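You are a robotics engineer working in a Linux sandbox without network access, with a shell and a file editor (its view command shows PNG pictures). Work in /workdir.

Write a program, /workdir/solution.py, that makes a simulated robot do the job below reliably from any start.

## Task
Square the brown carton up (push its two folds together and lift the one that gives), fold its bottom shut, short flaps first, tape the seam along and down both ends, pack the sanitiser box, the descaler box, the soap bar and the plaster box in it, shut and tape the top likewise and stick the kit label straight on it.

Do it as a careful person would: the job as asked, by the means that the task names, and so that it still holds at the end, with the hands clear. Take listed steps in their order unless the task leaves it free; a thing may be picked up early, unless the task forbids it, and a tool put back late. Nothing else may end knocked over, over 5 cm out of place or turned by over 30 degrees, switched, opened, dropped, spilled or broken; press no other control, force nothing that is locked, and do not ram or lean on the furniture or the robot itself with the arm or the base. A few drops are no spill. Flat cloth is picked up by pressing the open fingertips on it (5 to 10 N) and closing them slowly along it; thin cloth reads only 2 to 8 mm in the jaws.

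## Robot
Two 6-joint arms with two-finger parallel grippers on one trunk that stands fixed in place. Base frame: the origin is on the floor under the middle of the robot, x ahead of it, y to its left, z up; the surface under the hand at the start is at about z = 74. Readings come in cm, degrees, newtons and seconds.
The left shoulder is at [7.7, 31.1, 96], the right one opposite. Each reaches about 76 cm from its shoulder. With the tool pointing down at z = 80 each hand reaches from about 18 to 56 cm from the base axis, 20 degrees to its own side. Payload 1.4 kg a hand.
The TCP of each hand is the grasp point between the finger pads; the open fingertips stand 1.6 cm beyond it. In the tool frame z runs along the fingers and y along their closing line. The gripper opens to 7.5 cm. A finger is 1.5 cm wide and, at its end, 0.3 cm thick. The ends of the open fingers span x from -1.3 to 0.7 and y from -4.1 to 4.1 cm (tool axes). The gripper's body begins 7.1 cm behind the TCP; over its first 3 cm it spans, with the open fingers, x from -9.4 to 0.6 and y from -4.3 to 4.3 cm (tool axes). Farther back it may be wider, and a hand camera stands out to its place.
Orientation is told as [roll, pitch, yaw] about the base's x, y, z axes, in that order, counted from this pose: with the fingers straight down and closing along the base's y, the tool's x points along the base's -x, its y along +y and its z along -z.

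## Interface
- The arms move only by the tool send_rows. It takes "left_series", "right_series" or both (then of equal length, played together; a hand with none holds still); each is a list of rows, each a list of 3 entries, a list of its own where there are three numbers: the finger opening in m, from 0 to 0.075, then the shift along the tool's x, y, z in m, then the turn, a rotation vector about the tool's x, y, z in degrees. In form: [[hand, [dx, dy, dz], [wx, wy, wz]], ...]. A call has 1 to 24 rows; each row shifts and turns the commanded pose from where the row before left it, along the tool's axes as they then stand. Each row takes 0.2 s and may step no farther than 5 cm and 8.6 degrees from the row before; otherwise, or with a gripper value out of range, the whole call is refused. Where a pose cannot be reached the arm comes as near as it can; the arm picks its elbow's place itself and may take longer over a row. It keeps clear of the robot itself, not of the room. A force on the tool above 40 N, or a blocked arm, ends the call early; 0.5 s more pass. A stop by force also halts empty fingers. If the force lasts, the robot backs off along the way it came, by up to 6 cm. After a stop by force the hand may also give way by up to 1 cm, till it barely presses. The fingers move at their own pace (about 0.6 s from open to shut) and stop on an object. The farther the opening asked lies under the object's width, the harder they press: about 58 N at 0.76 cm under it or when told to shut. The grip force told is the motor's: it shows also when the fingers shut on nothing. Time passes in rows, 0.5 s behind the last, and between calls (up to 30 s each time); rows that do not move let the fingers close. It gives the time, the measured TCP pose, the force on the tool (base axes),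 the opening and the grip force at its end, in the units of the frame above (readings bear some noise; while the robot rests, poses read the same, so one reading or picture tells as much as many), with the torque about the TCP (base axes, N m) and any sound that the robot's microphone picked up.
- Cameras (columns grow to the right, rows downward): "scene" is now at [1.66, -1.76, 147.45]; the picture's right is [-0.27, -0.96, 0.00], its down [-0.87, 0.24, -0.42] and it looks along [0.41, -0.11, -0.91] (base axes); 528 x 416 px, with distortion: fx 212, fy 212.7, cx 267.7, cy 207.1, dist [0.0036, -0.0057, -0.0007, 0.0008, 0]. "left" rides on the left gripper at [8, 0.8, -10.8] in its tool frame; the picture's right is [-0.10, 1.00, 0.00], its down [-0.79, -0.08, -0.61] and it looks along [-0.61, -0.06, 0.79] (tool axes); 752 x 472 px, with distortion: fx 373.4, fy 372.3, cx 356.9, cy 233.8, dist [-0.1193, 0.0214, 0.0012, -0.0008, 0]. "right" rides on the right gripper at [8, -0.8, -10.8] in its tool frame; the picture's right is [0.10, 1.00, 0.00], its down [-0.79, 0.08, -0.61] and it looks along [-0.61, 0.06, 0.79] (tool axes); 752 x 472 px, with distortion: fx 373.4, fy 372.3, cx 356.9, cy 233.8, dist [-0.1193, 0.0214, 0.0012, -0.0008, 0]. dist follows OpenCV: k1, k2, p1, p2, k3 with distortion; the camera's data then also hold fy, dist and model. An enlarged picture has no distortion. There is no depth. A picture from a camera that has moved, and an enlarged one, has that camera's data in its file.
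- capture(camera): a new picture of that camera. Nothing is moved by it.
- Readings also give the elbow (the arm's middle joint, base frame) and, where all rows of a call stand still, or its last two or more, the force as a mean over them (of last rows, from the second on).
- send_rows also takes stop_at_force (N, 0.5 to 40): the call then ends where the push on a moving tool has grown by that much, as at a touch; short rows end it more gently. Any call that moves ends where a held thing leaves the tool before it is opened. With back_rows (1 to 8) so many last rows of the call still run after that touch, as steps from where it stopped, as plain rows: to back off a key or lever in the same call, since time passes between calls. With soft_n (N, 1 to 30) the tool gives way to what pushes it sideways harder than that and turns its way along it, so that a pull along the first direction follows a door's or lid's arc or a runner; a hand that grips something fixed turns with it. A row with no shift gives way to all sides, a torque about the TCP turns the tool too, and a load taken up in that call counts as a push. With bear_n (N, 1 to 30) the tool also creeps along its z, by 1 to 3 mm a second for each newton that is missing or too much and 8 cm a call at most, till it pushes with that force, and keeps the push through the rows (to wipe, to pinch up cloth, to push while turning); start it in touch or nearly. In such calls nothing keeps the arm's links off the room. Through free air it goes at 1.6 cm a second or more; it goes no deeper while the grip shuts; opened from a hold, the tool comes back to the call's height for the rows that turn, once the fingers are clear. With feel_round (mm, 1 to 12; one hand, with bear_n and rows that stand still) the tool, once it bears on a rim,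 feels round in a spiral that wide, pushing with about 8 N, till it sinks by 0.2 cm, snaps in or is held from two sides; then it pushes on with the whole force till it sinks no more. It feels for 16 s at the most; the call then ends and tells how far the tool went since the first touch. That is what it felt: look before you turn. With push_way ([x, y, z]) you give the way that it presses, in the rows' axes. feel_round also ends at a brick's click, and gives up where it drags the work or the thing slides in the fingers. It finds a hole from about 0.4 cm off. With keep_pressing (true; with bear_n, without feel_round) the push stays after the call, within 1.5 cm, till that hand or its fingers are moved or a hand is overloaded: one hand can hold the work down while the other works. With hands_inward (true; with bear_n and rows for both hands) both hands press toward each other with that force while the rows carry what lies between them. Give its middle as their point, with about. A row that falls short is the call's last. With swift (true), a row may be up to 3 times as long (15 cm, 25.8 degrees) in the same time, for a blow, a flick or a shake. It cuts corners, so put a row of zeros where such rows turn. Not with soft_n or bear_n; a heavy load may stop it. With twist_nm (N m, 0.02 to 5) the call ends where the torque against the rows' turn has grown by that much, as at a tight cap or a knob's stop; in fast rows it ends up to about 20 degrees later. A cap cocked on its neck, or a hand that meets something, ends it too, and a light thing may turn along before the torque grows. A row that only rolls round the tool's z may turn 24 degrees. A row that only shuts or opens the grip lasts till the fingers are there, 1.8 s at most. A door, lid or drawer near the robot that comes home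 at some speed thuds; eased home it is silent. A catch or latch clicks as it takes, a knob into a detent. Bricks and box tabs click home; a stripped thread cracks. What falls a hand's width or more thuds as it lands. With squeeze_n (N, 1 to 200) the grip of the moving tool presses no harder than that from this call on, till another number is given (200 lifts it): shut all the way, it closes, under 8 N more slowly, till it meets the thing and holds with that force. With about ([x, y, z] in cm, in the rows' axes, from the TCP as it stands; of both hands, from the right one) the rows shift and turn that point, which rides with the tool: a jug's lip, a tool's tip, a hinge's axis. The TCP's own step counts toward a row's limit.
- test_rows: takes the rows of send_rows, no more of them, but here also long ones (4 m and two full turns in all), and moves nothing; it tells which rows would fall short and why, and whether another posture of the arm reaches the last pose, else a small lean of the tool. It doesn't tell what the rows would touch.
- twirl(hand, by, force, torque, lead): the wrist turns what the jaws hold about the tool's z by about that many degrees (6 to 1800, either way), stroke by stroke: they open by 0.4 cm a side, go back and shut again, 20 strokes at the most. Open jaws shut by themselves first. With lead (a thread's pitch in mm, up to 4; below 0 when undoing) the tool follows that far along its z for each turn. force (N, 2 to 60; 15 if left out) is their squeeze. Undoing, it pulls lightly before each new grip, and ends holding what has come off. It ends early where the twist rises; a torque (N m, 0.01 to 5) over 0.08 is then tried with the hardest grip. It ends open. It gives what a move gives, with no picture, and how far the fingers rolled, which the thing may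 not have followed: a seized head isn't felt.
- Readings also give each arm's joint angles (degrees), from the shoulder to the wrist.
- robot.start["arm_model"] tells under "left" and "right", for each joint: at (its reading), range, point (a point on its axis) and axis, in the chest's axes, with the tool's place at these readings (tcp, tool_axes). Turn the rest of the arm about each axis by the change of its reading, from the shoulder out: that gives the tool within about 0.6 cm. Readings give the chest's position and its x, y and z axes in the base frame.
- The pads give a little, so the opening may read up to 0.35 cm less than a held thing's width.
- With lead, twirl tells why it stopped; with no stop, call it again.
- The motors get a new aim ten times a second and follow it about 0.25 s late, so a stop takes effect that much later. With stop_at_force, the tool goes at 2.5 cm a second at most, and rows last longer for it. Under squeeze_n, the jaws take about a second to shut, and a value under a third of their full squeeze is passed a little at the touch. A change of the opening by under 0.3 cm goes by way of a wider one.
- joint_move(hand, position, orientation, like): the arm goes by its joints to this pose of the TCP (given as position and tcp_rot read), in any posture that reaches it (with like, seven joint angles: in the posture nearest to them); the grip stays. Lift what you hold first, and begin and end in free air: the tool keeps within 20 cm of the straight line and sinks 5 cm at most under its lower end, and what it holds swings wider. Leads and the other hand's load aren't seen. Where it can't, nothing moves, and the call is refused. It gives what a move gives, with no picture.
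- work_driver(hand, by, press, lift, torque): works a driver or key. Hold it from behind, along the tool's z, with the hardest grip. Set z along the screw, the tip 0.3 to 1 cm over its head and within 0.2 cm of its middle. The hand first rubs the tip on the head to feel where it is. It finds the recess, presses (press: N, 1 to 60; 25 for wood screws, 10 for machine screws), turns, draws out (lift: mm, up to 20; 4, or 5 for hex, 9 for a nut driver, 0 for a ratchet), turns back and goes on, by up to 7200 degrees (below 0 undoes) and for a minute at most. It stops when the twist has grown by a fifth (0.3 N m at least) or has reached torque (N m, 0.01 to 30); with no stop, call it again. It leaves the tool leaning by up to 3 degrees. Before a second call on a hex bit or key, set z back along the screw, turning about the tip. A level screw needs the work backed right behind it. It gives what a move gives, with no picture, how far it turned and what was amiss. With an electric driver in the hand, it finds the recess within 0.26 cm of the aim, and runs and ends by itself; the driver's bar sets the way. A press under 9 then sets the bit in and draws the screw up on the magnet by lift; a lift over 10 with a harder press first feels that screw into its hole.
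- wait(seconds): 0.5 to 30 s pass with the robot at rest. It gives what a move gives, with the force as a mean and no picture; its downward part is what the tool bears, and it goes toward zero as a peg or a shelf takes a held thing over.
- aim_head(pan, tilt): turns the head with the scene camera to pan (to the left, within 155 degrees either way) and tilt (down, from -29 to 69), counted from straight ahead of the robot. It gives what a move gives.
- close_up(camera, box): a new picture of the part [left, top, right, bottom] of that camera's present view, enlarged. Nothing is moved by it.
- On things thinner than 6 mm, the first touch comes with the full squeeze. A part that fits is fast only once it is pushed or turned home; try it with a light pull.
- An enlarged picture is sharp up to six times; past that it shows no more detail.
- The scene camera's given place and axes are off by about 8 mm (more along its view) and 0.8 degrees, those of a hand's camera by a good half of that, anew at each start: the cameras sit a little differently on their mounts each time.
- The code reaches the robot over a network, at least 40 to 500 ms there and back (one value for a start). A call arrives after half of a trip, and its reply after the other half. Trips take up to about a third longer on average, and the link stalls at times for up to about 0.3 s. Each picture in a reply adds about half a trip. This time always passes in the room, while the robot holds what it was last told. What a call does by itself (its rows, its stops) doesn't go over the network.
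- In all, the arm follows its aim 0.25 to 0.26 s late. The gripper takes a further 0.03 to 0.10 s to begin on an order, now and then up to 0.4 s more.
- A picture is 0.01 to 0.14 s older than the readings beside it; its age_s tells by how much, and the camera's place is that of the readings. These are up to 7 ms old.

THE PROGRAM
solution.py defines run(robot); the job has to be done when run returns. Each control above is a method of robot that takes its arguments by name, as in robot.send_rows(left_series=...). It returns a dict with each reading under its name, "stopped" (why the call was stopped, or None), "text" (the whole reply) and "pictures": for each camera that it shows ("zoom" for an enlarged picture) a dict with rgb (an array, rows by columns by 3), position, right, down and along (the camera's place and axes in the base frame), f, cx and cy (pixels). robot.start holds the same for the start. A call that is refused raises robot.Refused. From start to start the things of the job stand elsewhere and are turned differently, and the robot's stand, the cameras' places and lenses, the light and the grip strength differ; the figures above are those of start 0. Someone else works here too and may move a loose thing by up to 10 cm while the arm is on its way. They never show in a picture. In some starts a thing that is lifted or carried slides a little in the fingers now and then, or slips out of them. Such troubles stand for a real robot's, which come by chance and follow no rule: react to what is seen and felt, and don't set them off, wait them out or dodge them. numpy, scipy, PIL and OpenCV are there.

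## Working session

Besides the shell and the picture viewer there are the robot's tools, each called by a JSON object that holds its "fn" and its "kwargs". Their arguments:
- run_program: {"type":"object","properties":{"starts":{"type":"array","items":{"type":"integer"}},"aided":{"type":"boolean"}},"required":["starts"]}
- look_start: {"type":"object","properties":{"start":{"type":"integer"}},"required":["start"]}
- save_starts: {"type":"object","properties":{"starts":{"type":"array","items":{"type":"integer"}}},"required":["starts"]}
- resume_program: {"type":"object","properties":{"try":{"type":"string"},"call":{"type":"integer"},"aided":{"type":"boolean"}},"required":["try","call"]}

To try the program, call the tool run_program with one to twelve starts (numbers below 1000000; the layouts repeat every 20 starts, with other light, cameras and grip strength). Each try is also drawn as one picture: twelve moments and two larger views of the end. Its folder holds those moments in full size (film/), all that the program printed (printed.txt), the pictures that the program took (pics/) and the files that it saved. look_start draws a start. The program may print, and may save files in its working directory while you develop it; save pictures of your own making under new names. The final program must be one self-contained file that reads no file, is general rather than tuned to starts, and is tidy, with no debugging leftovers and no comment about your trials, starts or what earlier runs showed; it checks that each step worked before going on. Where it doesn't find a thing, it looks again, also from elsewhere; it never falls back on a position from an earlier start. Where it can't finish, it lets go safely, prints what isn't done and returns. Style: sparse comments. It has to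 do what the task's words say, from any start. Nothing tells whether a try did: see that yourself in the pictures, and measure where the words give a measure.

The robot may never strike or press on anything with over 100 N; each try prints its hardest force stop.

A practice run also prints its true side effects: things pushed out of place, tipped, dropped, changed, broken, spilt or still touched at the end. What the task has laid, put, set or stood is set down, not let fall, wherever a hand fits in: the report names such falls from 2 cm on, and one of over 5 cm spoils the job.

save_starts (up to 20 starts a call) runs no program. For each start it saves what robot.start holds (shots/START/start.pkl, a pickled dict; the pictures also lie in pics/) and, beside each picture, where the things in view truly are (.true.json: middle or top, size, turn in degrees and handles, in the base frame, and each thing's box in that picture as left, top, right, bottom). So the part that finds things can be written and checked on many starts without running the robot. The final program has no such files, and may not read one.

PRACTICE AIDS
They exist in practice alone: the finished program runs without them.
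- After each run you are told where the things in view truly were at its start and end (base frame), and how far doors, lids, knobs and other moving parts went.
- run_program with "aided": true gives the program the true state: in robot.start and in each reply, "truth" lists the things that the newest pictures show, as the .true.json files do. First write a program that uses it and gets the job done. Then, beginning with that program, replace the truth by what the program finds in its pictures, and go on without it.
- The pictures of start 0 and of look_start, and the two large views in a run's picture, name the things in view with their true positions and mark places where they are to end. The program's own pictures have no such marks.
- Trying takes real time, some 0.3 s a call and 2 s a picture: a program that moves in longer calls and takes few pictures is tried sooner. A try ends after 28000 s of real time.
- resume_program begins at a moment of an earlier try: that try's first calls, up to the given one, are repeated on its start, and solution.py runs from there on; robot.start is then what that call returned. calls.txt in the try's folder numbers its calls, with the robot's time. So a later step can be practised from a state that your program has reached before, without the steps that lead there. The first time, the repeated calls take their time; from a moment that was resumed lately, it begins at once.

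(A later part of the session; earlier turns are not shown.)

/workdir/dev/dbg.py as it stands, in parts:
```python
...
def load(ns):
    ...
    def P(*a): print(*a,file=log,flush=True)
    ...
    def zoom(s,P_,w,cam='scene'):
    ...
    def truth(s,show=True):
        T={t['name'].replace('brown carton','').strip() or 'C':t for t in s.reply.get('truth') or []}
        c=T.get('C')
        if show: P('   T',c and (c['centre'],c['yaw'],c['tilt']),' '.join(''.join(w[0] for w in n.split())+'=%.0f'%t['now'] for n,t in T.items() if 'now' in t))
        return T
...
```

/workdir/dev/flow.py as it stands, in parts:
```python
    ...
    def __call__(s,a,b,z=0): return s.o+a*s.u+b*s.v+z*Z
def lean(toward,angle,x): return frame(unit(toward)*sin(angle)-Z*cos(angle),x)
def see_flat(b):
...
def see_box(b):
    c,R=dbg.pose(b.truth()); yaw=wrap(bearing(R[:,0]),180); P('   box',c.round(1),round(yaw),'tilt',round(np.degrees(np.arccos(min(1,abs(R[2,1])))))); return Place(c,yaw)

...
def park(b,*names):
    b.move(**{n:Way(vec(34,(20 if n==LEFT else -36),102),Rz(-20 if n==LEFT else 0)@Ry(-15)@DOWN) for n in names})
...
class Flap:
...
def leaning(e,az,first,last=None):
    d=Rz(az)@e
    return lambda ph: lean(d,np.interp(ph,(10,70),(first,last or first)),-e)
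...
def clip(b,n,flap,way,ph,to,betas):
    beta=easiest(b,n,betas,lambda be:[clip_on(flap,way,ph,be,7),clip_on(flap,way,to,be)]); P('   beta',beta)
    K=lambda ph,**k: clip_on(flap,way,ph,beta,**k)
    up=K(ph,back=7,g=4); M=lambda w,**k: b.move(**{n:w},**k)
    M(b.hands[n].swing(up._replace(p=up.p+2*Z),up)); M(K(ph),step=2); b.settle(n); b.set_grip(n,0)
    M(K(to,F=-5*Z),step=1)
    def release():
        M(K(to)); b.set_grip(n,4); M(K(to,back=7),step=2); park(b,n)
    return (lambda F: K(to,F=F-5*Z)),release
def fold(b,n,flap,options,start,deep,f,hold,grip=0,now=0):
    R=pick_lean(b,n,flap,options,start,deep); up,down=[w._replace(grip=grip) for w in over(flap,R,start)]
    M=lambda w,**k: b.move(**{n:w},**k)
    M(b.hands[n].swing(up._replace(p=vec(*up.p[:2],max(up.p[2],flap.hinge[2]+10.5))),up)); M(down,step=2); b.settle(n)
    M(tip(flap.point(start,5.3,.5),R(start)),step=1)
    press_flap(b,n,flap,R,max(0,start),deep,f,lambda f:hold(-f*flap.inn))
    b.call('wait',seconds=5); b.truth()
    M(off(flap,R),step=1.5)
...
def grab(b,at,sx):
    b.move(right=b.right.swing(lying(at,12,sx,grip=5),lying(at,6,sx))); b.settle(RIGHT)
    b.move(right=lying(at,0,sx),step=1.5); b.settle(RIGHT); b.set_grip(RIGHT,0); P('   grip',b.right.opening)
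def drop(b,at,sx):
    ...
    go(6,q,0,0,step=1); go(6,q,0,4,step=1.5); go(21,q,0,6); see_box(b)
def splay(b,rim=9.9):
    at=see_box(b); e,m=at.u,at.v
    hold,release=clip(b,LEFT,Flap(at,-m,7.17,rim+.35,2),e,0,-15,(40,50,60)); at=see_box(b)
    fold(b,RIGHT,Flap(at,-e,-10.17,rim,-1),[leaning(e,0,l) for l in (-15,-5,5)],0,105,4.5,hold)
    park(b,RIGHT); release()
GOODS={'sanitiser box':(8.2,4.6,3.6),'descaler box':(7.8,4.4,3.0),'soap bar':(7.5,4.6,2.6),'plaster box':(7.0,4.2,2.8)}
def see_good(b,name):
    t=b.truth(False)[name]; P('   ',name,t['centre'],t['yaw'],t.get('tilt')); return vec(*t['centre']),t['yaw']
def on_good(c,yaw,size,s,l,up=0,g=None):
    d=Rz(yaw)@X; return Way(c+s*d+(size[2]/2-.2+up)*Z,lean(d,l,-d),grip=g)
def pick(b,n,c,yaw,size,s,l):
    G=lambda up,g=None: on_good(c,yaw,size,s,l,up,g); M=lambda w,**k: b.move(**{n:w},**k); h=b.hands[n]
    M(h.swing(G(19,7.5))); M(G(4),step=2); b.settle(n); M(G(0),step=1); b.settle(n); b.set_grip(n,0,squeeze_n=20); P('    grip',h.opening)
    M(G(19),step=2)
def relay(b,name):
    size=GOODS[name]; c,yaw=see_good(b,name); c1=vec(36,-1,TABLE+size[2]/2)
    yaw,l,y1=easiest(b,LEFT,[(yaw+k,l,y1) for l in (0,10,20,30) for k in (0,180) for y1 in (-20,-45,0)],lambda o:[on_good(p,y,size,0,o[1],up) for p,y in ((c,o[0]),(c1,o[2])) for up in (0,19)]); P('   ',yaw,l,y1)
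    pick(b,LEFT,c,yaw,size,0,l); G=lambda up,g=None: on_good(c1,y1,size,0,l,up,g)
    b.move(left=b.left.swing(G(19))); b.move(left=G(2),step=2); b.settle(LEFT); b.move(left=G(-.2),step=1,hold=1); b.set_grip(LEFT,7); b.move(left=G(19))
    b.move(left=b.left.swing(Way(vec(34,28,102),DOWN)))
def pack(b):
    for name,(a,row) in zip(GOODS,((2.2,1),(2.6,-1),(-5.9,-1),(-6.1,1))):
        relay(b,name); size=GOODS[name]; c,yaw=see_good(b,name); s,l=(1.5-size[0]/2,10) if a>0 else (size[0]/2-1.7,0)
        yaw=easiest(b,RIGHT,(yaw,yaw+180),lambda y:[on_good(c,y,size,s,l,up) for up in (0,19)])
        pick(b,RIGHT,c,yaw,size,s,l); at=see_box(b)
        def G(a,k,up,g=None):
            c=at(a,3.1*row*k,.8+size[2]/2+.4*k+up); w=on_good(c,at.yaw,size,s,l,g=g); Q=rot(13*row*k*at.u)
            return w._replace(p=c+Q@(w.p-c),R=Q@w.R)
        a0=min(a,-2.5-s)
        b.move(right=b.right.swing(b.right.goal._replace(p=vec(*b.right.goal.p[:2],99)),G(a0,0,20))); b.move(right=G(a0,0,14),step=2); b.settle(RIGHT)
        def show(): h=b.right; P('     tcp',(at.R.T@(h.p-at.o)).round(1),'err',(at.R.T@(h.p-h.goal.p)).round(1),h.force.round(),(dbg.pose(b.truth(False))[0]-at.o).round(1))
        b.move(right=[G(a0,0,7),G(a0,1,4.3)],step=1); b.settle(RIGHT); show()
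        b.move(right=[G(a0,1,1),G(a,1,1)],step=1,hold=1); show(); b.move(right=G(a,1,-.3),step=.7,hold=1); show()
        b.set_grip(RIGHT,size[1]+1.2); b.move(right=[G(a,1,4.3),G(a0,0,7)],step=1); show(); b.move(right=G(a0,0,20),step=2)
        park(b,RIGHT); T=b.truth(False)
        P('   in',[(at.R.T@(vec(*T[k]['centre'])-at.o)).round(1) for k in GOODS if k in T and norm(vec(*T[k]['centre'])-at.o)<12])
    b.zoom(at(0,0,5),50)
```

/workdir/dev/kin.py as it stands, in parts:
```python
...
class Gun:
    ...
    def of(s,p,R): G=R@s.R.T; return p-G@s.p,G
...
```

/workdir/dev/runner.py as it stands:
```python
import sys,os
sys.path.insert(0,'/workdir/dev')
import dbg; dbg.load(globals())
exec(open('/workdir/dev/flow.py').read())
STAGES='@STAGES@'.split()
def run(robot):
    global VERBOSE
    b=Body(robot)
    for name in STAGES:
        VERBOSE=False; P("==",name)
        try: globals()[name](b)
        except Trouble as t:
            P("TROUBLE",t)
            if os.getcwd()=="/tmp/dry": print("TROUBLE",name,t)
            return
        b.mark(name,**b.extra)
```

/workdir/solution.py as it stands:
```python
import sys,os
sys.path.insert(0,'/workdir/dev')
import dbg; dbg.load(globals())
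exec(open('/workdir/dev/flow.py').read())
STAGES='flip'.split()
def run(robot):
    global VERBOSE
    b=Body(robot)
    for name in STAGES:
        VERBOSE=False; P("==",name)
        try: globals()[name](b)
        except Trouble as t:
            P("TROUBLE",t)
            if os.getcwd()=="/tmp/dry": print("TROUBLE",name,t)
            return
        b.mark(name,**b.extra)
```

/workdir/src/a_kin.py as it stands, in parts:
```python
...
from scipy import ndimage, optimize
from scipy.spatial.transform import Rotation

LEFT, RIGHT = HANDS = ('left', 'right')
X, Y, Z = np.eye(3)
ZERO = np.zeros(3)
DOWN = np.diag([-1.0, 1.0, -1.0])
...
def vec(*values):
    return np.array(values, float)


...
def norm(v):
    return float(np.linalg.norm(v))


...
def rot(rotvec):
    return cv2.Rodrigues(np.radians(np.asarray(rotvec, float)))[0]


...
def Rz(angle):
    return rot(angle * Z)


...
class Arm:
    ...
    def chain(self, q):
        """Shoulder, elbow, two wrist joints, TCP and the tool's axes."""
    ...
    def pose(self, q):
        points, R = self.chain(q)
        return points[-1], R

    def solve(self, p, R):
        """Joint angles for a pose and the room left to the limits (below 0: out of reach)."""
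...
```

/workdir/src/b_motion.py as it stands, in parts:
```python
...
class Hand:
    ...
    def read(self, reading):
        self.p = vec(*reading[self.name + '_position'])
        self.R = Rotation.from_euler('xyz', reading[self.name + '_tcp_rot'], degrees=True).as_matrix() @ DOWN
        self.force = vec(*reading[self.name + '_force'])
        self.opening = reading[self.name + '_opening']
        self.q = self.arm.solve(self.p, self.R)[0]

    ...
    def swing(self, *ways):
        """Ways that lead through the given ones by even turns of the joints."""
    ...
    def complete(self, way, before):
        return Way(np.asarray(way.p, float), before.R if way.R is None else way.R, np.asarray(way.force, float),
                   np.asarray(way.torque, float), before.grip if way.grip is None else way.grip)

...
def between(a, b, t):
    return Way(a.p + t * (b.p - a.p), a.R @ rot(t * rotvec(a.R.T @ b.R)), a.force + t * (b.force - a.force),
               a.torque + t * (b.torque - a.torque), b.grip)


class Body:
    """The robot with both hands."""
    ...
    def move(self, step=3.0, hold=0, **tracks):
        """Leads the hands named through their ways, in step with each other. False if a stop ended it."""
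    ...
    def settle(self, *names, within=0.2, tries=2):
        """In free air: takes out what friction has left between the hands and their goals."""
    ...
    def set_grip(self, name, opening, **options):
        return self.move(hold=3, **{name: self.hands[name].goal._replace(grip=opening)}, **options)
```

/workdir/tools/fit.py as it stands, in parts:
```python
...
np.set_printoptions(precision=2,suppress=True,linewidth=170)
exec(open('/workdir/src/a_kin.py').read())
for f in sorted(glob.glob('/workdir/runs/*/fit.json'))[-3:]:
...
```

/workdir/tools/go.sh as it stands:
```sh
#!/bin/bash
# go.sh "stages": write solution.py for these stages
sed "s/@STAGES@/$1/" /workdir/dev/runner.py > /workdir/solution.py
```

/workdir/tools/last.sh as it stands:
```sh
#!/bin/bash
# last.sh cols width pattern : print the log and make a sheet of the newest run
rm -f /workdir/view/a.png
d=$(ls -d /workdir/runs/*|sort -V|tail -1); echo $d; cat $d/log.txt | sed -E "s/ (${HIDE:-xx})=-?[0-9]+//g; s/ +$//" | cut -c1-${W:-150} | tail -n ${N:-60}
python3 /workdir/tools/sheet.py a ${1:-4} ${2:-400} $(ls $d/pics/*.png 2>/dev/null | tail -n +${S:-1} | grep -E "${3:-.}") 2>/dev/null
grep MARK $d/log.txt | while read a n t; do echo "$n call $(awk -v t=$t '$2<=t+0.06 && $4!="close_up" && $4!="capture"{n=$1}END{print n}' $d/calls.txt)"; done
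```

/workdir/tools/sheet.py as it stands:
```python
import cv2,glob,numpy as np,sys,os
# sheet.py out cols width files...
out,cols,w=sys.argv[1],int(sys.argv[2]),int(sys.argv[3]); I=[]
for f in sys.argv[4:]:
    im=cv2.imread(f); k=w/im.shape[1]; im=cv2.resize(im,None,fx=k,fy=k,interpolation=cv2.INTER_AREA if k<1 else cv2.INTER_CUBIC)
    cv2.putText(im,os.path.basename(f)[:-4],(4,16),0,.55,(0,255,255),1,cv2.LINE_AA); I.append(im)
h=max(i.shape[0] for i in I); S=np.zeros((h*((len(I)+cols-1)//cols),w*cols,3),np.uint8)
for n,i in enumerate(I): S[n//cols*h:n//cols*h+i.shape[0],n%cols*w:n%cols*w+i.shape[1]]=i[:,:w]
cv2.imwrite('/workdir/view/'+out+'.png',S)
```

```bash
cd /workdir; python3 - <<'E'
s=open('dev/flow.py').read()
s=s.replace("    b.move(left=b.left.swing(Way(vec(34,28,102),DOWN)))\n","    b.move(left=b.left.swing(Way(vec(34,28,102),DOWN))); return (c1,y1) if os.getcwd()=='/tmp/dry' else see_good(b,name)\n")
s=s.replace("relay(b,name); size=GOODS[name]; c,yaw=see_good(b,name);","c,yaw=relay(b,name); size=GOODS[name];")
open('dev/flow.py','w').write(s)
E
tools/go.sh "splay pack"; BOX=43,-17,79.2,-25,1 python3 tools/dry.py runs/083_start2/flip.pkl;  tools/go.sh "flip splay pack"
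```

```text
dry ok
```

{"fn": "resume_program", "kwargs": {"try": "081_start2", "call": 191, "aided": true}}

```text
start 2: the program ran to its end; ended at 629 s after 113 calls; force stops 3, the hardest at 47 N; side effects: kit descaler is still touched; picture: runs/084_start2/film.png
truly, at the start (base frame, cm): brown carton middle [46.9, -7.4, 74.2], turned -81.0 degrees; sanitiser box middle [36.3, 16.4, 76.6], turned 75.0 degrees; brown carton inside top [42.5, -8.2, 81.3], turned -81.0 degrees; descaler box middle [38.9, 28.1, 76.3], turned 80.0 degrees; soap bar middle [44.5, 14.5, 76.1], turned 75.0 degrees; plaster box middle [47.1, 26.3, 76.2], turned 80.0 degrees; kit label middle [57.5, 16.2, 81.5], turned -77.0 degrees; brown carton left bottom flap middle [38.2, -5.8, 74.8], turned to 0.0 degrees (shut 90.0, open 0.0); brown carton front bottom flap middle [38.4, -8.9, 74.2], turned to 0.0 degrees (shut 90.0, open 0.0); brown carton left wall middle [46.4, -4.5, 74.8], turned to 2.0 degrees (shut 90.0, open 0.0); brown carton back bottom flap middle [40.7, -22.7, 75.1], turned to 0.0 degrees (shut 90.0, open 0.0); brown carton back wall middle [49.2, -21.2, 75.1], turned to 178.0 degrees (shut 90.0, open 0.0); brown carton left top flap middle [54.5, -3.1, 74.8], turned to 0.0 degrees (shut 90.0, open 0.0); stores board middle [41.7, 21.3, 74.4], turned 77.0 degrees; brown carton front top flap middle [55.4, -6.0, 74.2], turned to 0.0 degrees (shut 90.0, open 0.0); brown carton back top flap middle [57.7, -19.8, 75.1], turned to 0.0 degrees (shut 90.0, open 0.0)
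truly, at the end (base frame, cm): brown carton middle [58.2, -20.5, 79.3], turned -158.0 degrees; sanitiser box middle [37.2, 6.6, 75.8], turned 152.0 degrees; brown carton inside top [55.5, -13.9, 74.8], turned -158.0 degrees; descaler box middle [36.1, -0.8, 94.3], turned -17.0 degrees; soap bar middle [44.5, 14.5, 76.1], turned 75.0 degrees; plaster box middle [47.1, 26.3, 76.2], turned 80.0 degrees; kit label middle [57.5, 16.2, 81.5], turned -77.0 degrees; brown carton back top flap middle [52.3, -7.7, 87.9], turned to 3.8 degrees (shut 90.0, open 0.0); brown carton right top flap middle [43.9, -18.8, 86.9], turned to -34.9 degrees (shut 90.0, open 0.0); brown carton back wall middle [52.2, -7.5, 79.2], turned to 92.8 degrees (shut 90.0, open 0.0); brown carton right wall middle [45.8, -17.9, 79.3], turned to 87.2 degrees (shut 90.0, open 0.0); stores board middle [41.7, 21.3, 74.4], turned 77.0 degrees; brown carton right bottom flap middle [49.0, -16.4, 74.6], turned to 89.7 degrees (shut 90.0, open 0.0); brown carton back bottom flap middle [53.5, -10.8, 74.2], turned to 89.8 degrees (shut 90.0, open 0.0); brown carton front top flap middle [57.9, -19.7, 87.8], turned to 15.3 degrees (shut 90.0, open 0.0); brown carton left top flap middle [64.6, -10.1, 87.5], turned to 0.0 degrees (shut 90.0, open 0.0)
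truly, parts that move: brown carton left bottom flap turns from 90 (shut) to 0 (open) degrees: 0 at the start, 0 to 90 on the way, 89.7 at the end; brown carton front bottom flap turns from 90 (shut) to 0 (open) degrees: 0 at the start, 0 to 90.2 on the way, 89.9 at the end; brown carton left wall turns from 90 (shut) to 0 (open) degrees: 2 at the start, 2 to 87.7 on the way, 87.2 at the end; brown carton back bottom flap turns from 90 (shut) to 0 (open) degrees: 0 at the start, 0 to 90.3 on the way, 89.8 at the end; brown carton back wall turns from 90 (shut) to 0 (open) degrees: 178 at the start, 92.3 to 178 on the way, 92.8 at the end; brown carton left top flap turns from 90 (shut) to 0 (open) degrees: 0 at the start, 0 to 0 on the way, 0 at the end; brown carton front top flap turns from 90 (shut) to 0 (open) degrees: 0 at the start, 0 to 31.5 on the way, 15.3 at the end; brown carton back top flap turns from 90 (shut) to 0 (open) degrees: 0 at the start, -11.9 to 17.4 on the way, 3.8 at the end
```

```bash
cd /workdir; N=90 HIDE="bw|.bf|rw" tools/last.sh 1 600
```

```text
/workdir/runs/084_start2
resumed /workdir/runs/081_start2/states.pkl
== flip
   T ([40.9, -25.3, 86.1], -9.0, 90) lw=88 ftf=1
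   box [ 42.2 -18.3  86.1] -10 tilt 0
{'left': array([-0.17, -0.99, -0.55]), 'right': array([ 0.17,  0.99, -0.55])}
    11 -98.0 [-0.6 10.6 10.5] [ -0.2 -10.2  11. ] c [ 0.  -0.  12.1] turn 0 0
    11 -98.0 [ 0.4  7.6 11.1] [ 0.3 -7.6 10.8] c [ 0.3  0.  12.1] turn 0 0
    11 -98.0 [ 0.4  7.4 11.2] [ 0.2 -7.4 10.9] c [ 0.4  0.1 12.1] turn 0 0
    17 -98.0 [-1.4  7.3 14.8] [ 0.9 -6.8 17.7] c [-0.3  0.5 17.2] turn -1 -14
    17 -49.0 [-1.1  7.5 16. ] [ 0.8 -7.1 17.7] c [ 0.7  0.2 17.2] turn 47 -14
    17 0.0 [ 0.6  7.6 16.7] [-0.2 -7.2 16.9] c [ 1.3 -0.  16.5] turn 92 1
    17 49.0 [-0.5  7.5 15.6] [ 0.  -7.3 16.9] c [ 0.6 -0.1 15.2] turn 138 3
    17 98.0 [-0.9  7.5 14.3] [ 0.1 -7.2 17.2] c [-0.5 -0.9 13.9] turn -175 20
    15 98.0 [-0.9  7.4 13.2] [ 0.3 -7.4 15.3] c [-0.4 -0.9 12.4] turn -176 17
    15 98.0 [-0.3  7.6 13.5] [ 0.4 -7.3 15. ] c [ 0.1 -0.5 12.3] turn -178 13
    15 98.0 [-0.5  7.5 13.4] [ 0.5 -7.3 15.5] c [ 0.2 -0.6 12.6] turn 178 16
    12 98.0 [-0.7  7.5 10.1] [ 0.6 -7.1 12.9] c [ 0.2 -0.6  9.7] turn 177 19
    8 98.0 [-1.   7.4  6.2] [ 0.7 -7.   9.3] c [ 0.1 -0.2  6.7] turn 178 13
    6 98.0 [-0.4  7.7  5.7] [ 1.4 -6.9  7.9] c [0.7 0.2 6.1] turn 179 8
    6 98.0 [0.  8.1 5.7] [ 1.  -7.2  6.7] c [0.6 0.3 5.5] turn 180 2
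    6 98.0 [-0.3 11.2  5.6] [  0.3 -11.3   6.2] c [0.5 0.3 5.2] turn 180 0
    21 98.0 [ 0.  13.3 21.3] [  0.4 -13.3  21. ] c [0.5 0.3 5.2] turn 180 0
   T ([41.2, -23.7, 79.2], 159.0, 90) btf=1 ftf=1 ltf=0 lw=88
   box [ 43.6 -16.9  79.2] -20 tilt 0
MARK flip 447.3
== splay
   T ([41.2, -23.7, 79.2], 159.0, 90) btf=1 ftf=1 ltf=0 lw=88
   box [ 43.6 -16.9  79.2] -20 tilt 0
   beta 40
   T ([42.4, -23.6, 81.7], 163.0, 100) btf=-3 ltf=0 ftf=1 lw=88
   box [ 44.2 -16.8  80.4] -16 tilt 10
   ! right hand out of reach, approached as far as the arm can: row 1 (row 1: the arm would meet the other arm; short by 1.6 cm and 4.0 degrees)
   ! right hand out of reach, approached as far as the arm can: row 1 (row 1: the arm would meet the other arm; short by 0.6 cm and 1.0 degrees)
   ! right hand out of reach, approached as far as the arm can: row 1 (row 1: the arm would meet the other arm; short by 1.5 cm and 2.0 degrees)
R 471.1 [ 32.7 -13.6  90.3] err [ 2.6 -4.4  0.9] [-7.  4.  1.] F [ 1. -1.  1.] o 0.01 stopped in row 1 (left hand): the arm was blocked (arm near the 
L 471.1 [48.3 -9.8 88.7] err [1.2 1.8 0.4] [ 2. -2.  0.] F [-1.  1.  2.] o 0.26 stopped in row 1 (left hand): the arm was blocked (arm near the other 
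    24 -16 7.2 4.5 [8, 90, 90, 90] [42.2, -22.7, 82.5] 88
    24 32 6.5 5.7 [9, 90, 90, 90] [41.1, -22.5, 83.1] 88
    56 57 7.1 5.7 [6, 11, 90, 90, 90] [40.9, -22.4, 83.2] 88
    81 77 7.9 5.7 [6, 13, 90, 90, 90] [41.1, -22.4, 83.1] 88
    101 86 8.9 5.7 [22, 90, 90, 90] [40.6, -23.2, 81.9] 88
    105 96 9.4 6.9 [-8, 28, 90, 90, 90] [40.5, -22.8, 80.2] 88
    105 96 9.4 6.9 [-9, 29, 90, 90, 90] [40.5, -22.8, 80.1] 88
    105 97 9.4 8.1 [-9, 29, 90, 90, 90] [40.5, -22.8, 79.9] 88
    105 99 9.5 9.3 [-11, 30, 90, 90, 90] [40.5, -22.7, 79.7] 88
    105 101 9.6 10.5 [-11, 31, 90, 90, 90] [40.5, -22.6, 79.4] 88
   T ([40.4, -22.6, 79.3], 154.0, 90) btf=-12 ltf=0 ftf=32 lw=88
   ! right hand out of reach, approached as far as the arm can: row 3 (row 3: the arm would meet the other arm; short by 0.5 cm and 1.0 degrees)
MARK splay 497.4
== pack
    sanitiser box [36.3, 16.4, 76.6] 75.0 0
    255.0 20 -20
    grip 4.61
    sanitiser box [35.8, -1.0, 75.8] 161.0 0
R 539.1 [33.3 -0.2 81.4] err [-5.   1.7  3.2] [-1. -2. -1.] F [0. 0. 6.] o 7.5 stopped in row 8 (right hand): the force on the tool passed its limit a
R 542.4 [33.3 -0.2 77.4] err [-1.5  0.9  7.3] [ 1. -0.  0.] F [-1. -1.  4.] o 7.5 stopped in row 2 (right hand): the force on the tool passed its limi
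    grip 0.95
   T ([42.9, -15.8, 86.4], 167.0, 78) btf=-11 ftf=15 ltf=0 lw=88
   box [44.2 -9.  87.9] -12 tilt 12
R 560.6 [42.3 -5.8 82.9] err [-1.2 -1.   1.7] [-3.  1. -1.] F [ 0. -0.  3.] o 0.86 stopped in row 2 (right hand): the force on the tool passed its lim
     tcp [-3.5  1.5 10.5] err [0. 0. 0.] [ 0. -0.  3.] [ 9.9 -5.9  5.4]
     tcp [-1.6  2.5 10.2] err [-1.2 -0.2  4.7] [-11.  -4.  25.] [11.6 -5.2  5.3]
     tcp [-1.7  2.5  9.8] err [-1.3 -0.3  5.5] [-10.  -4.  31.] [11.6 -5.2  5.3]
     tcp [-2.6  0.1 11.7] err [-0.1  0.1  0.5] [-2. -0. -0.] [11.1 -5.2  5.3]
   in []
    descaler box [38.9, 28.1, 76.3] 80.0 0
    80.0 20 -20
    grip 4.4
    descaler box [35.8, -0.7, 75.5] -18.0 0
    grip 4.38
   T ([58.2, -20.5, 79.3], -158.0, 90) btf=4 ftf=15 ltf=0 lw=87
   box [ 55.2 -14.   79.3] 24 tilt 0
TROUBLE the right hand cannot reach [ 53. -15.  98.]
flip call 213
splay call 243
```

```bash
cd /workdir
python3 - <<'E'
s=open('dev/flow.py').read()
i=s.index('def splay('); j=s.index('GOODS=')
s=s[:i]+'''def splay(b,rim=9.9):
    at=see_box(b); e,m=at.u,at.v
    hold,release=clip(b,RIGHT,Flap(at,-e,10.17,rim,-1),m,0,0,(20,30,40,50)); at=see_box(b)
    fold(b,LEFT,Flap(at,-e,-10.17,rim,0),[leaning(-m,0,l) for l in (20,30,40)],0,110,4.5,lambda F:hold(F*.5-4*Z))
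    park(b,LEFT); release(); see_box(b)
'''+s[j:]
s=s.replace("c1=vec(36,-1,","c1=vec(35,3,").replace("for y1 in (-20,-45,0)","for y1 in (0,-20)")
open('dev/flow.py','w').write(s)
E
tools/go.sh "splay pack"; python3 tools/dry.py runs/084_start2/flip.pkl; tools/go.sh "splay"
```

```text
TROUBLE pack the right hand cannot reach [33.  3. 95.]
dry ok
```

```bash
cd /workdir; python3 - <<'E'
import json,glob
for s in (2,):
    T={}
    for f in glob.glob(f'shots/{s}/pics/*.true.json'):
        d=json.load(open(f))
        for t in d['things']: T[t['name']]=t
    for k,t in T.items():
        if 'carton' not in k: print({a:b for a,b in t.items() if a not in('box',)})
    print([k for k in d if k!='things'])
import pickle
print([ (pickle.load(open(f'shots/{s}/start.pkl','rb'))['head pan, tilt']) for s in range(20)])
st=pickle.load(open('shots/2/start.pkl','rb')); print(st.keys()); print({k:v for k,v in st['pictures']['scene'].items() if k!='rgb'})
E
ls runs/084_start2/film | head -20; python3 tools/film.py 11 "(0,0,1,1)"; cat tools/film.py
```

```text
{'name': 'sanitiser box', 'centre': [36.3, 16.4, 76.6], 'size': [8.2, 4.6, 3.6], 'yaw': 75.0, 'tilt': 0, 'foot_top_z': [74.8, 78.4]}
{'name': 'descaler box', 'centre': [38.9, 28.1, 76.3], 'size': [7.8, 4.4, 3.0], 'yaw': 80.0, 'tilt': 0, 'foot_top_z': [74.8, 77.8]}
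{'name': 'soap bar', 'centre': [44.5, 14.5, 76.1], 'size': [7.5, 4.6, 2.6], 'yaw': 75.0, 'tilt': 0, 'foot_top_z': [74.8, 77.4]}
{'name': 'plaster box', 'centre': [47.1, 26.3, 76.2], 'size': [7.0, 4.2, 2.8], 'yaw': 80.0, 'tilt': 0, 'foot_top_z': [74.8, 77.6]}
{'name': 'kit label', 'centre': [57.5, 16.2, 81.5], 'size': [6.0, 9.0, 0.0], 'yaw': -77.0, 'tilt': 0, 'foot_top_z': [81.4, 81.6]}
{'name': 'stores board', 'centre': [41.7, 21.3, 74.4], 'size': [24.0, 17.0, 0.8], 'yaw': 77.0, 'tilt': 0, 'foot_top_z': [74.0, 74.8]}
['time_s']
[[-15.6, 65.0], [-17.7, 63.7], [-0.3, 59.7], [-13.7, 56.5], [5.2, 53.1], [0.3, 61.6], [-9.5, 56.4], [-6.2, 62.9], [8.2, 60.6], [-7.7, 56.9], [9.0, 59.8], [15.1, 61.0], [-18.6, 59.1], [-12.7, 60.8], [-2.1, 63.8], [10.4, 60.4], [-12.4, 64.0], [-4.1, 60.2], [10.4, 61.9], [13.3, 65.2]]
dict_keys(['stopped', 'text', 'clock', 'left_position', 'left_tcp_rot', 'left_force', 'left_torque', 'left_opening', 'left_gripper_force', 'left_joint angles', 'left_elbow', 'right_position', 'right_tcp_rot', 'right_force', 'right_torque', 'right_opening', 'right_gripper_force', 'right_joint angles', 'right_elbow', 'chest position', 'chest axes', 'head pan, tilt', 'pictures', 'arm_model'])
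{'position': array([ 2.6300e+00, -4.0000e-02,  1.4809e+02]), 'right': array([-0.0049, -1.    ,  0.    ]), 'down': array([-0.8629,  0.0042, -0.5053]), 'along': array([ 0.5053, -0.0025, -0.863 ]), 'f': 219.3, 'cx': 267.7, 'cy': 207.1, 'fy': 220.1, 'dist': array([ 0.0036, -0.0057, -0.0007,  0.0008,  0.    ]), 'model': 'radial', 'age_s': 0.041}
00_395s.png
01_418s.png
02_440s.png
03_440s.png
04_466s.png
05_491s.png
06_520s.png
07_548s.png
08_580s.png
09_580s.png
10_611s.png
11_629s.png
/11_629s.png import sys,glob
from PIL import Image
d=sorted(glob.glob('/workdir/runs/*'))[-1] if len(sys.argv)<4 else sys.argv[3]
fs=sorted(glob.glob(d+'/film/*.png')); ks=[int(k) for k in sys.argv[1].split(',')]
box=eval(sys.argv[2]) if len(sys.argv)>2 else (.38,.15,.78,.76)
w=1400//min(len(ks),4); ims=[]
for k in ks:
    im=Image.open(fs[k]); W,H=im.size; c=im.crop((int(W*box[0]),int(H*box[1]),int(W*box[2]),int(H*box[3]))); ims.append(c.resize((w,w*c.size[1]//c.size[0]),Image.LANCZOS)); print(fs[k][-12:],end=' ')
h=ims[0].size[1]; out=Image.new('RGB',(w*min(len(ks),4),h*((len(ks)+3)//4)))
for i,im in enumerate(ims): out.paste(im,(w*(i%4),h*(i//4)))
out.save('/workdir/view/a.png')
```

View /workdir/view/a.png

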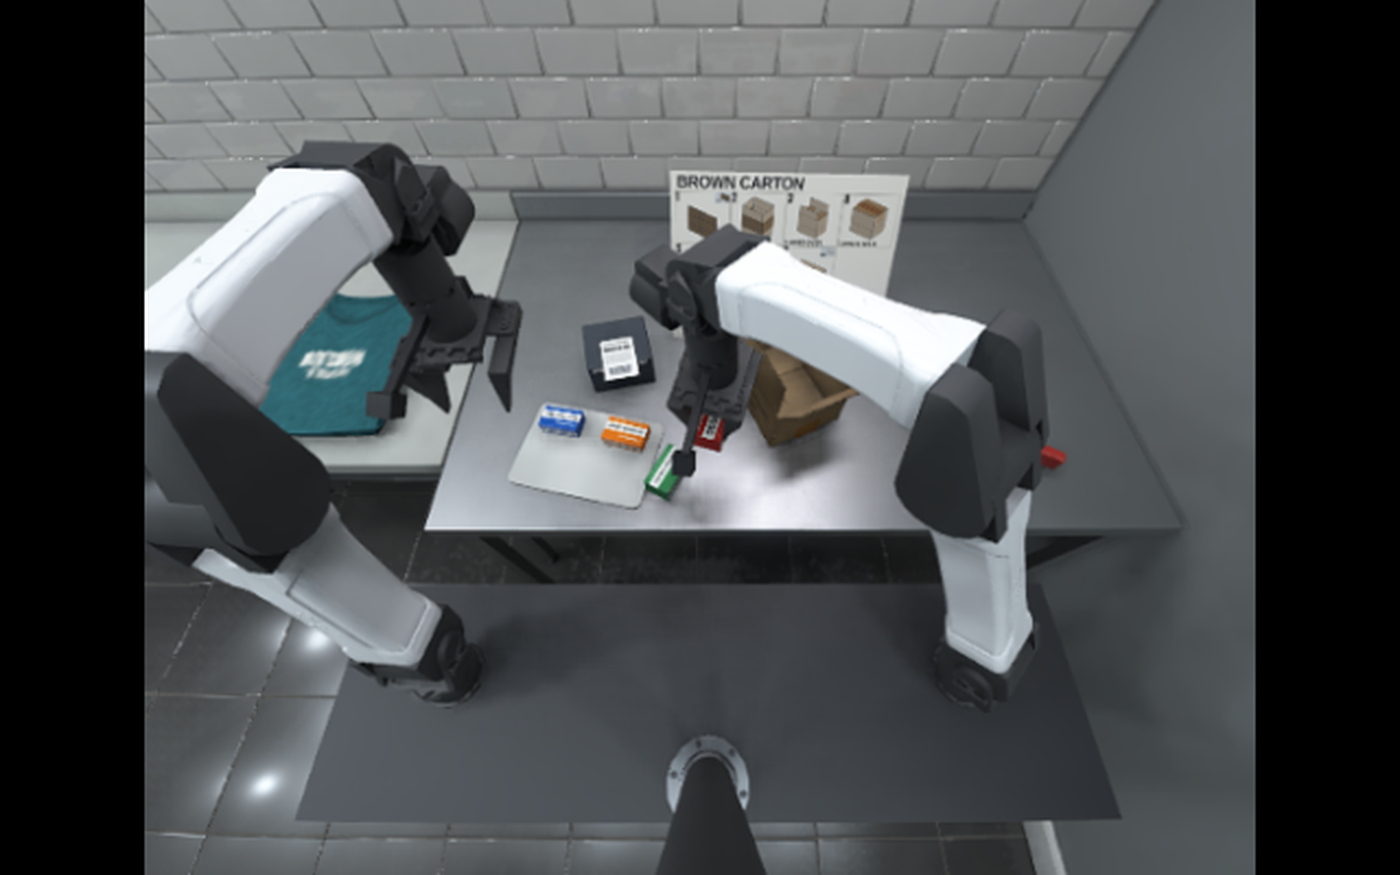

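```bash
cd /workdir; cat > src/c_room.py <<'E'


# ---------------------------------------------------------------- room

TABLE = 74.0
Block = namedtuple('Block', 'centre R half')


class Place:
    """A frame on the table: u ahead along its yaw, v to the left of that."""

    def __init__(self, origin, yaw):
        self.o = vec(origin[0], origin[1], TABLE)
        self.yaw = float(yaw)
        self.R = Rz(yaw)
        self.u, self.v = self.R[:, 0], self.R[:, 1]

    def __call__(self, a, b, z=0.0):
        return self.o + a * self.u + b * self.v + z * Z

    def local(self, p):
        return (np.asarray(p, float) - self.o) @ self.R

    def block(self, a, b, z):
        """The block that spans these three ranges."""
        low, high = np.array([a, b, z], float).T
        return Block(self(*(low + high) / 2), self.R, (high - low) / 2)


def gaps(balls, blocks):
    """How far each ball (x, y, z, radius) is from the nearest block."""
    centres, axes, halves = (np.array(part) for part in zip(*blocks))
    out = abs((balls[None, :, :3] - centres[:, None]) @ axes) - halves[:, None]
    return (np.linalg.norm(np.maximum(out, 0), axis=2) + np.minimum(out.max(axis=2), 0)).min(axis=0) - balls[:, 3]


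class Mover(Body):
    """The robot among the things that it knows of."""

    FINGER = np.array([(-0.1, 0, 1.2, 0.4)] + [(x, 0, z, 0.45) for z in (-0.6, -2.6, -4.6, -6.6)
                                               for x in (0.2, z - 1.5, z / 2 - 0.6)])
    PALM = np.array([(x, y, -8.7, 1.6) for x in (-7.8, -4.45, -1) for y in (-3, 0, 3)]
                    + [(-4.45, 0, -12.5, 3.6), (2, 0, -13, 1.2), (5, 0, -12.5, 1.2), (8.4, 0, -11.2, 2)])
    DETOURS = [vec(*lift, 0, 0, 0) for lift in ((0, 0, 0), (0, -12, 0), (0, -25, 5), (-20, -12, 0), (-35, -25, 10),
                                                (0, -30, 25))]

    def __init__(self, robot):
        super().__init__(robot)
        self.things = {'table': [Block(vec(60, 0, TABLE - 20), np.eye(3), vec(60, 150, 20))],
                       'stand': [Block(vec(0, 0, 86), np.eye(3), vec(16, 60, 3.5)),
                                 Block(vec(0, 0, 120), np.eye(3), vec(4, 4, 40))]}
        self.loads = {name: np.zeros((0, 4)) for name in HANDS}

    def balls(self, name, q, grip):
        (_, elbow, bend, wrist, p), R = self.hands[name].arm.chain(q)
        aside = vec(0, grip / 2 + 0.2, 0, 0)
        hand = np.vstack([self.FINGER + aside, self.FINGER - aside, self.PALM, self.loads[name]])
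        hand[:, :3] = p + hand[:, :3] @ R.T
        arm = [np.r_[wrist, 4.5], np.r_[bend, 5]] + [np.r_[bend + t * (elbow - bend), 4.2] for t in (0.25, 0.5, 0.75, 1)]
        return np.vstack([hand, arm])

    def clearance(self, name, qs, grip, skip=(), beside=None):
        """The least gap between an arm in these postures and the things, or the other arm where that stands."""
        balls = np.vstack([self.balls(name, q, grip) for q in qs])
        least = gaps(balls, [block for key, blocks in self.things.items() if key not in skip for block in blocks]).min()
        if 'arm' not in skip:
            other = self.hands[OTHER[name]]
            way = other.complete(beside or other.goal, other.goal)
            theirs = self.balls(other.name, other.arm.solve(way.p, way.R)[0], way.grip)
            least = min(least, (distance.cdist(balls[:, :3], theirs[:, :3]) - balls[:, 3:] - theirs[:, 3]).min() - 2)
        return least

    def ease(self, name, ways, skip=(), beside=None):
        """How freely a hand can take these ways: its joints' room in degrees, or five for each cm of gap."""
        hand = self.hands[name]
        qs, rooms = zip(*[hand.arm.solve(way.p, way.R) for way in ways])
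        if min(rooms) < -5:
            return min(rooms) - 50
        return min(14, *rooms, 5 * self.clearance(name, qs, max(way.grip or 0 for way in ways), skip, beside))

    def choose(self, name, options, ways_of, skip=(), beside=None):
        return max(options, key=lambda option: self.ease(name, ways_of(option), skip, beside))

    def route(self, name, way, skip=()):
        """Ways from where the hand is to this one, round whatever is between."""
        hand = self.hands[name]
        arm, way = hand.arm, hand.complete(way, hand.goal)
        first, last = (arm.solve(w.p, w.R)[0] for w in (hand.goal, way))
        grip = max(way.grip, hand.goal.grip)
        wanted = min(3.0, self.clearance(name, [first, last], grip, skip)) - 0.3
        paths = [[first] + [np.clip(q + d, arm.LOW + 4, arm.HIGH - 4) for q, d in ((first, a), (last, b)) if d.any()]
                 + [last] for a in self.DETOURS for b in self.DETOURS]
        best = (-np.inf, None)
        for path in sorted(paths, key=lambda path: abs(np.diff(path, axis=0))[:, :3].sum()):
            qs = [q for a, b in zip(path, path[1:]) for q in np.linspace(a, b, 2 + int(abs(b - a).max() / 4))]
            best = max(best, (self.clearance(name, qs, grip, skip), path), key=lambda pair: pair[0])
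            if best[0] >= wanted:
                break
        return hand.swing(*[Way(*arm.pose(q), way.force, way.torque, way.grip) for q in best[1][1:-1]], way)

    def travel(self, name, way, skip=(), **options):
        return self.move(**{name: self.route(name, way, skip)}, **options)
E
python3 - <<'E'
s=open('src/a_kin.py').read()
s=s.replace("from scipy.spatial.transform","from scipy.spatial import distance\nfrom scipy.spatial.transform").replace("X, Y, Z = np.eye(3)","OTHER = {LEFT: RIGHT, RIGHT: LEFT}\nX, Y, Z = np.eye(3)")
open('src/a_kin.py','w').write(s)
s=open('dev/runner.py').read().replace("b=Body(robot)","b=Mover(robot)"); open('dev/runner.py','w').write(s)
s=open('dev/flow.py').read()
i=s.index('def lean(')
s=s[i:]
i=s.index('def pick(')
s=s[:i]+'''def world(b,near=-55):
    T=b.truth(False); at=see_box(b)
    b.things['carton']=[at.block((-10.4,10.4),(-7.4,7.4),(0,17.4)),at.block((-16.4,-10),(-7,7),(10,14.5))]
    b.things['feeder']=[Place((57.5,16.2),13).block((-1.5,10.5),(-6,6),(0,7.5))]
    b.things['gun']=[REST.block((-6.3,25),(-4.5,8),(0,6))]
    for k,size in GOODS.items():
        if k in T: b.things[k]=[Block(vec(*T[k]['centre']),Rz(T[k]['yaw']),vec(*size)/2)]
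    return at
def pick(b,n,name,c,yaw,size,s,l):
    G=lambda up,g=None: on_good(c,yaw,size,s,l,up,g); M=lambda w,**k: b.move(**{n:w},**k); h=b.hands[n]
    b.travel(n,G(6,7.5)); M(G(3),step=2); b.settle(n); M(G(0),step=1); b.settle(n); b.set_grip(n,0,squeeze_n=20); P('    grip',h.opening)
    w=G(0); b.loads[n]=np.array([np.r_[w.R.T@(c+k*Rz(yaw)@X-w.p),2.6] for k in (-2,2)]); del b.things[name]
    M(G(6)._replace(grip=h.opening-1),step=2)
def relay(b,name):
    world(b); size=GOODS[name]; c,yaw=see_good(b,name); c1=vec(35,3,TABLE+size[2]/2)
    yaw,l,y1=b.choose(LEFT,[(yaw+k,l,y1) for l in (0,10,20,30) for k in (0,180) for y1 in (20,0,-20)],lambda o:[on_good(p,y,size,0,o[1],up,7.5) for p,y in ((c,o[0]),(c1,o[2])) for up in (0,6)],skip=('table',name)); P('   ',yaw,l,y1)
    pick(b,LEFT,name,c,yaw,size,0,l); G=lambda up,g=None: on_good(c1,y1,size,0,l,up,g)
    b.travel(LEFT,G(6)); b.move(left=G(2),step=2); b.settle(LEFT); b.move(left=G(-.2),step=1,hold=1); b.set_grip(LEFT,7); b.move(left=G(6)); b.loads[LEFT]=np.zeros((0,4))
    b.travel(LEFT,Way(vec(34,28,102),DOWN)); return (c1,y1) if os.getcwd()=='/tmp/dry' else see_good(b,name)
def pack(b):
    for name,(a,row) in zip(GOODS,((2.2,1),(2.6,-1),(-5.9,-1),(-6.1,1))):
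        c,yaw=relay(b,name); size=GOODS[name]; world(b); s,l=(1.5-size[0]/2,10) if a>0 else (size[0]/2-1.7,0)
        yaw=b.choose(RIGHT,(yaw,yaw+180),lambda y:[on_good(c,y,size,s,l,up) for up in (0,6)],skip=('table',name))
        pick(b,RIGHT,name,c,yaw,size,s,l); at=world(b)
        def G(a,k,up,g=None):
            c=at(a,3.1*row*k,.8+size[2]/2+.4*k+up); w=on_good(c,at.yaw,size,s,l,g=g); Q=rot(13*row*k*at.u)
            return w._replace(p=c+Q@(w.p-c),R=Q@w.R)
        a0=min(a,-2.5-s)
        b.travel(RIGHT,G(a0,0,20)); b.move(right=G(a0,0,16),step=2); b.settle(RIGHT)
        def show(): h=b.right; P('     tcp',(at.R.T@(h.p-at.o)).round(1),'err',(at.R.T@(h.p-h.goal.p)).round(1),h.force.round(),(dbg.pose(b.truth(False))[0]-at.o).round(1))
        b.move(right=[G(a0,0,7),G(a0,1,4.3)],step=1); b.settle(RIGHT); show()
        b.move(right=[G(a0,1,1),G(a,1,1)],step=1,hold=1); show(); b.move(right=G(a,1,-.3),step=.7,hold=1); show()
        b.set_grip(RIGHT,size[1]+1.2); b.move(right=[G(a,1,4.3),G(a0,0,7)],step=1); show(); b.move(right=G(a0,0,18),step=2); b.loads[RIGHT]=np.zeros((0,4))
        b.travel(RIGHT,Way(vec(30,-40,100),DOWN)); T=b.truth(False)
        P('   in',[(at.R.T@(vec(*T[k]['centre'])-at.o)).round(1) for k in GOODS if k in T and norm(vec(*T[k]['centre'])-at.o)<12])
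    b.zoom(at(0,0,5),50)
'''
open('dev/flow.py','w').write(s)
E
tools/go.sh "splay pack"; time python3 tools/dry.py runs/084_start2/flip.pkl
```

```text
Traceback (most recent call last):
  File "/workdir/tools/dry.py", line 26, in <module>
    runpy.run_path('/workdir/solution.py')['run'](Mock(st)); print('dry ok')
    ~~~~~~~~~~~~~~~~~~~~~~~~~~~~~~~~~~~~~~~~~~~~~^^^^^^^^^^
  File "/workdir/solution.py", line 11, in run
    try: globals()[name](b)
         ~~~~~~~~~~~~~~~^^^
  File "<string>", line 301, in pack
  File "<string>", line 296, in relay
  File "<string>", line 292, in pick
  File "<string>", line 289, in <lambda>
  File "/workdir/src/b_motion.py", line 101, in move
    return self.play({name: self.hands[name].commands(ways + ways[-1:] * hold) for name, ways in dense.items()},
           ~~~~~~~~~^^^^^^^^^^^^^^^^^^^^^^^^^^^^^^^^^^^^^^^^^^^^^^^^^^^^^^^^^^^^^^^^^^^^^^^^^^^^^^^^^^^^^^^^^^^^
  File "/workdir/dev/dbg.py", line 11, in play2
    s.heard=[]; ok=play(s,plans,**o); r=s.reply
                   ~~~~^^^^^^^^^^^^^
  File "/workdir/src/b_motion.py", line 120, in play
    reply = self.call('send_rows', **{name + '_series': [e[0] for e in entries]
  File "/workdir/dev/dbg.py", line 36, in call2
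    r=call(s,c,**k); s.heard=getattr(s,'heard',[])+[l[7:] for l in r.get('text','').split('\n') if l.startswith('heard')]; [P('   !',l[:200]) for l in r.get('text','').split('\n') if l and c=='send_rows' and 'joints allow' not in l and 'stops so far' not in l and 'stopped in' not in l and not l.startswith(('heard','clock','left_','right_','chest','head'))]; s.clock=r.get('clock',getattr(s,'clock',0)); s.full=r if 'clock' in r else getattr(s,'full',r); return r
  File "/workdir/src/b_motion.py", line 80, in call
    self.reply = getattr(self.robot, control)(**arguments)
                 ~~~~~~~~~~~~~~~~~~~~~~~~~~~~^^^^^^^^^^^^^
  File "/workdir/tools/dry.py", line 14, in send_rows
    assert np.linalg.norm(d)<=.05 and np.linalg.norm(w)<=8.6 and 0<=g<=.075,(g,d,w)
           ^^^^^^^^^^^^^^^^^^^^^^^^^^^^^^^^^^^^^^^^^^^^^^^^^^^^^^^^^^^^^^^^
AssertionError: (-0.01, [0.0002842779679733253, -0.0014537875222161384, -0.01611571240693791], [0.29703683822329424, 0.007302856180790661, 0.004580885146559943])

real	0m1.395s
user	0m1.500s
sys	0m0.059s
```

```bash
cd /workdir; sed -i 's/M(G(6)._replace(grip=h.opening-1),step=2)/M(G(6),step=2)/; s/b.settle(n); b.set_grip(n,0)$/b.settle(n); b.set_grip(n,0,squeeze_n=200)/; s/b.set_grip(RIGHT,0); P/b.set_grip(RIGHT,0,squeeze_n=200); P/' dev/flow.py; sed -i 's/grip = max(way.grip, hand.goal.grip)/grip = max(way.grip, hand.opening)/' src/c_room.py; time python3 tools/dry.py runs/084_start2/flip.pkl 2>&1 | tail -3
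```

```text
dry ok
real	0m4.803s
user	0m4.842s
sys	0m0.125s
```

{"fn": "resume_program", "kwargs": {"try": "084_start2", "call": 213, "aided": true}}

```text
start 2: the program ran to its end; ended at 789 s after 183 calls; force stops 0; side effects: none; picture: runs/085_start2/film.png
truly, at the start (base frame, cm): brown carton middle [46.9, -7.4, 74.2], turned -81.0 degrees; sanitiser box middle [36.3, 16.4, 76.6], turned 75.0 degrees; brown carton inside top [42.5, -8.2, 81.3], turned -81.0 degrees; descaler box middle [38.9, 28.1, 76.3], turned 80.0 degrees; soap bar middle [44.5, 14.5, 76.1], turned 75.0 degrees; plaster box middle [47.1, 26.3, 76.2], turned 80.0 degrees; kit label middle [57.5, 16.2, 81.5], turned -77.0 degrees; brown carton left bottom flap middle [38.2, -5.8, 74.8], turned to 0.0 degrees (shut 90.0, open 0.0); brown carton front bottom flap middle [38.4, -8.9, 74.2], turned to 0.0 degrees (shut 90.0, open 0.0); brown carton left wall middle [46.4, -4.5, 74.8], turned to 2.0 degrees (shut 90.0, open 0.0); brown carton back bottom flap middle [40.7, -22.7, 75.1], turned to 0.0 degrees (shut 90.0, open 0.0); brown carton back wall middle [49.2, -21.2, 75.1], turned to 178.0 degrees (shut 90.0, open 0.0); brown carton left top flap middle [54.5, -3.1, 74.8], turned to 0.0 degrees (shut 90.0, open 0.0); stores board middle [41.7, 21.3, 74.4], turned 77.0 degrees; brown carton front top flap middle [55.4, -6.0, 74.2], turned to 0.0 degrees (shut 90.0, open 0.0); brown carton back top flap middle [57.7, -19.8, 75.1], turned to 0.0 degrees (shut 90.0, open 0.0)
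truly, at the end (base frame, cm): brown carton middle [45.4, -29.7, 79.3], turned 173.0 degrees; sanitiser box middle [47.8, -18.4, 76.4], turned -4.0 degrees; descaler box middle [46.7, -26.3, 76.8], turned -12.0 degrees; soap bar middle [40.2, -19.9, 77.7], turned -2.0 degrees; plaster box middle [40.4, -19.2, 80.8], turned -30.0 degrees; kit label middle [57.5, 16.2, 81.5], turned -77.0 degrees; brown carton front top flap middle [45.4, -29.7, 87.9], turned to 0.6 degrees (shut 90.0, open 0.0); brown carton right top flap middle [32.5, -21.1, 85.0], turned to -71.7 degrees (shut 90.0, open 0.0); brown carton right wall middle [35.8, -21.4, 79.3], turned to 87.6 degrees (shut 90.0, open 0.0); red tape gun middle [44.7, -46.3, 76.9], turned 59.0 degrees; stores board middle [41.7, 21.3, 74.4], turned 77.0 degrees; brown carton back top flap middle [46.5, -15.3, 87.9], turned to -1.5 degrees (shut 90.0, open 0.0); brown carton right bottom flap middle [39.4, -21.7, 74.6], turned to 89.7 degrees (shut 90.0, open 0.0); brown carton left top flap middle [56.1, -23.7, 87.5], turned to 0.2 degrees (shut 90.0, open 0.0); brown carton front bottom flap middle [45.8, -26.2, 74.2], turned to 89.9 degrees (shut 90.0, open 0.0); brown carton back wall middle [46.5, -15.4, 79.2], turned to 92.4 degrees (shut 90.0, open 0.0)
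truly, parts that move: brown carton left bottom flap turns from 90 (shut) to 0 (open) degrees: 0 at the start, 0 to 90 on the way, 89.7 at the end; brown carton front bottom flap turns from 90 (shut) to 0 (open) degrees: 0 at the start, 0 to 90.2 on the way, 89.9 at the end; brown carton left wall turns from 90 (shut) to 0 (open) degrees: 2 at the start, 2 to 87.6 on the way, 87.6 at the end; brown carton back bottom flap turns from 90 (shut) to 0 (open) degrees: 0 at the start, 0 to 90.3 on the way, 89.9 at the end; brown carton back wall turns from 90 (shut) to 0 (open) degrees: 178 at the start, 92.4 to 178 on the way, 92.4 at the end; brown carton left top flap turns from 90 (shut) to 0 (open) degrees: 0 at the start, 0 to 0.2 on the way, 0.2 at the end; brown carton front top flap turns from 90 (shut) to 0 (open) degrees: 0 at the start, 0 to 0.6 on the way, 0.6 at the end; brown carton back top flap turns from 90 (shut) to 0 (open) degrees: 0 at the start, -4 to 1.5 on the way, -1.5 at the end
```

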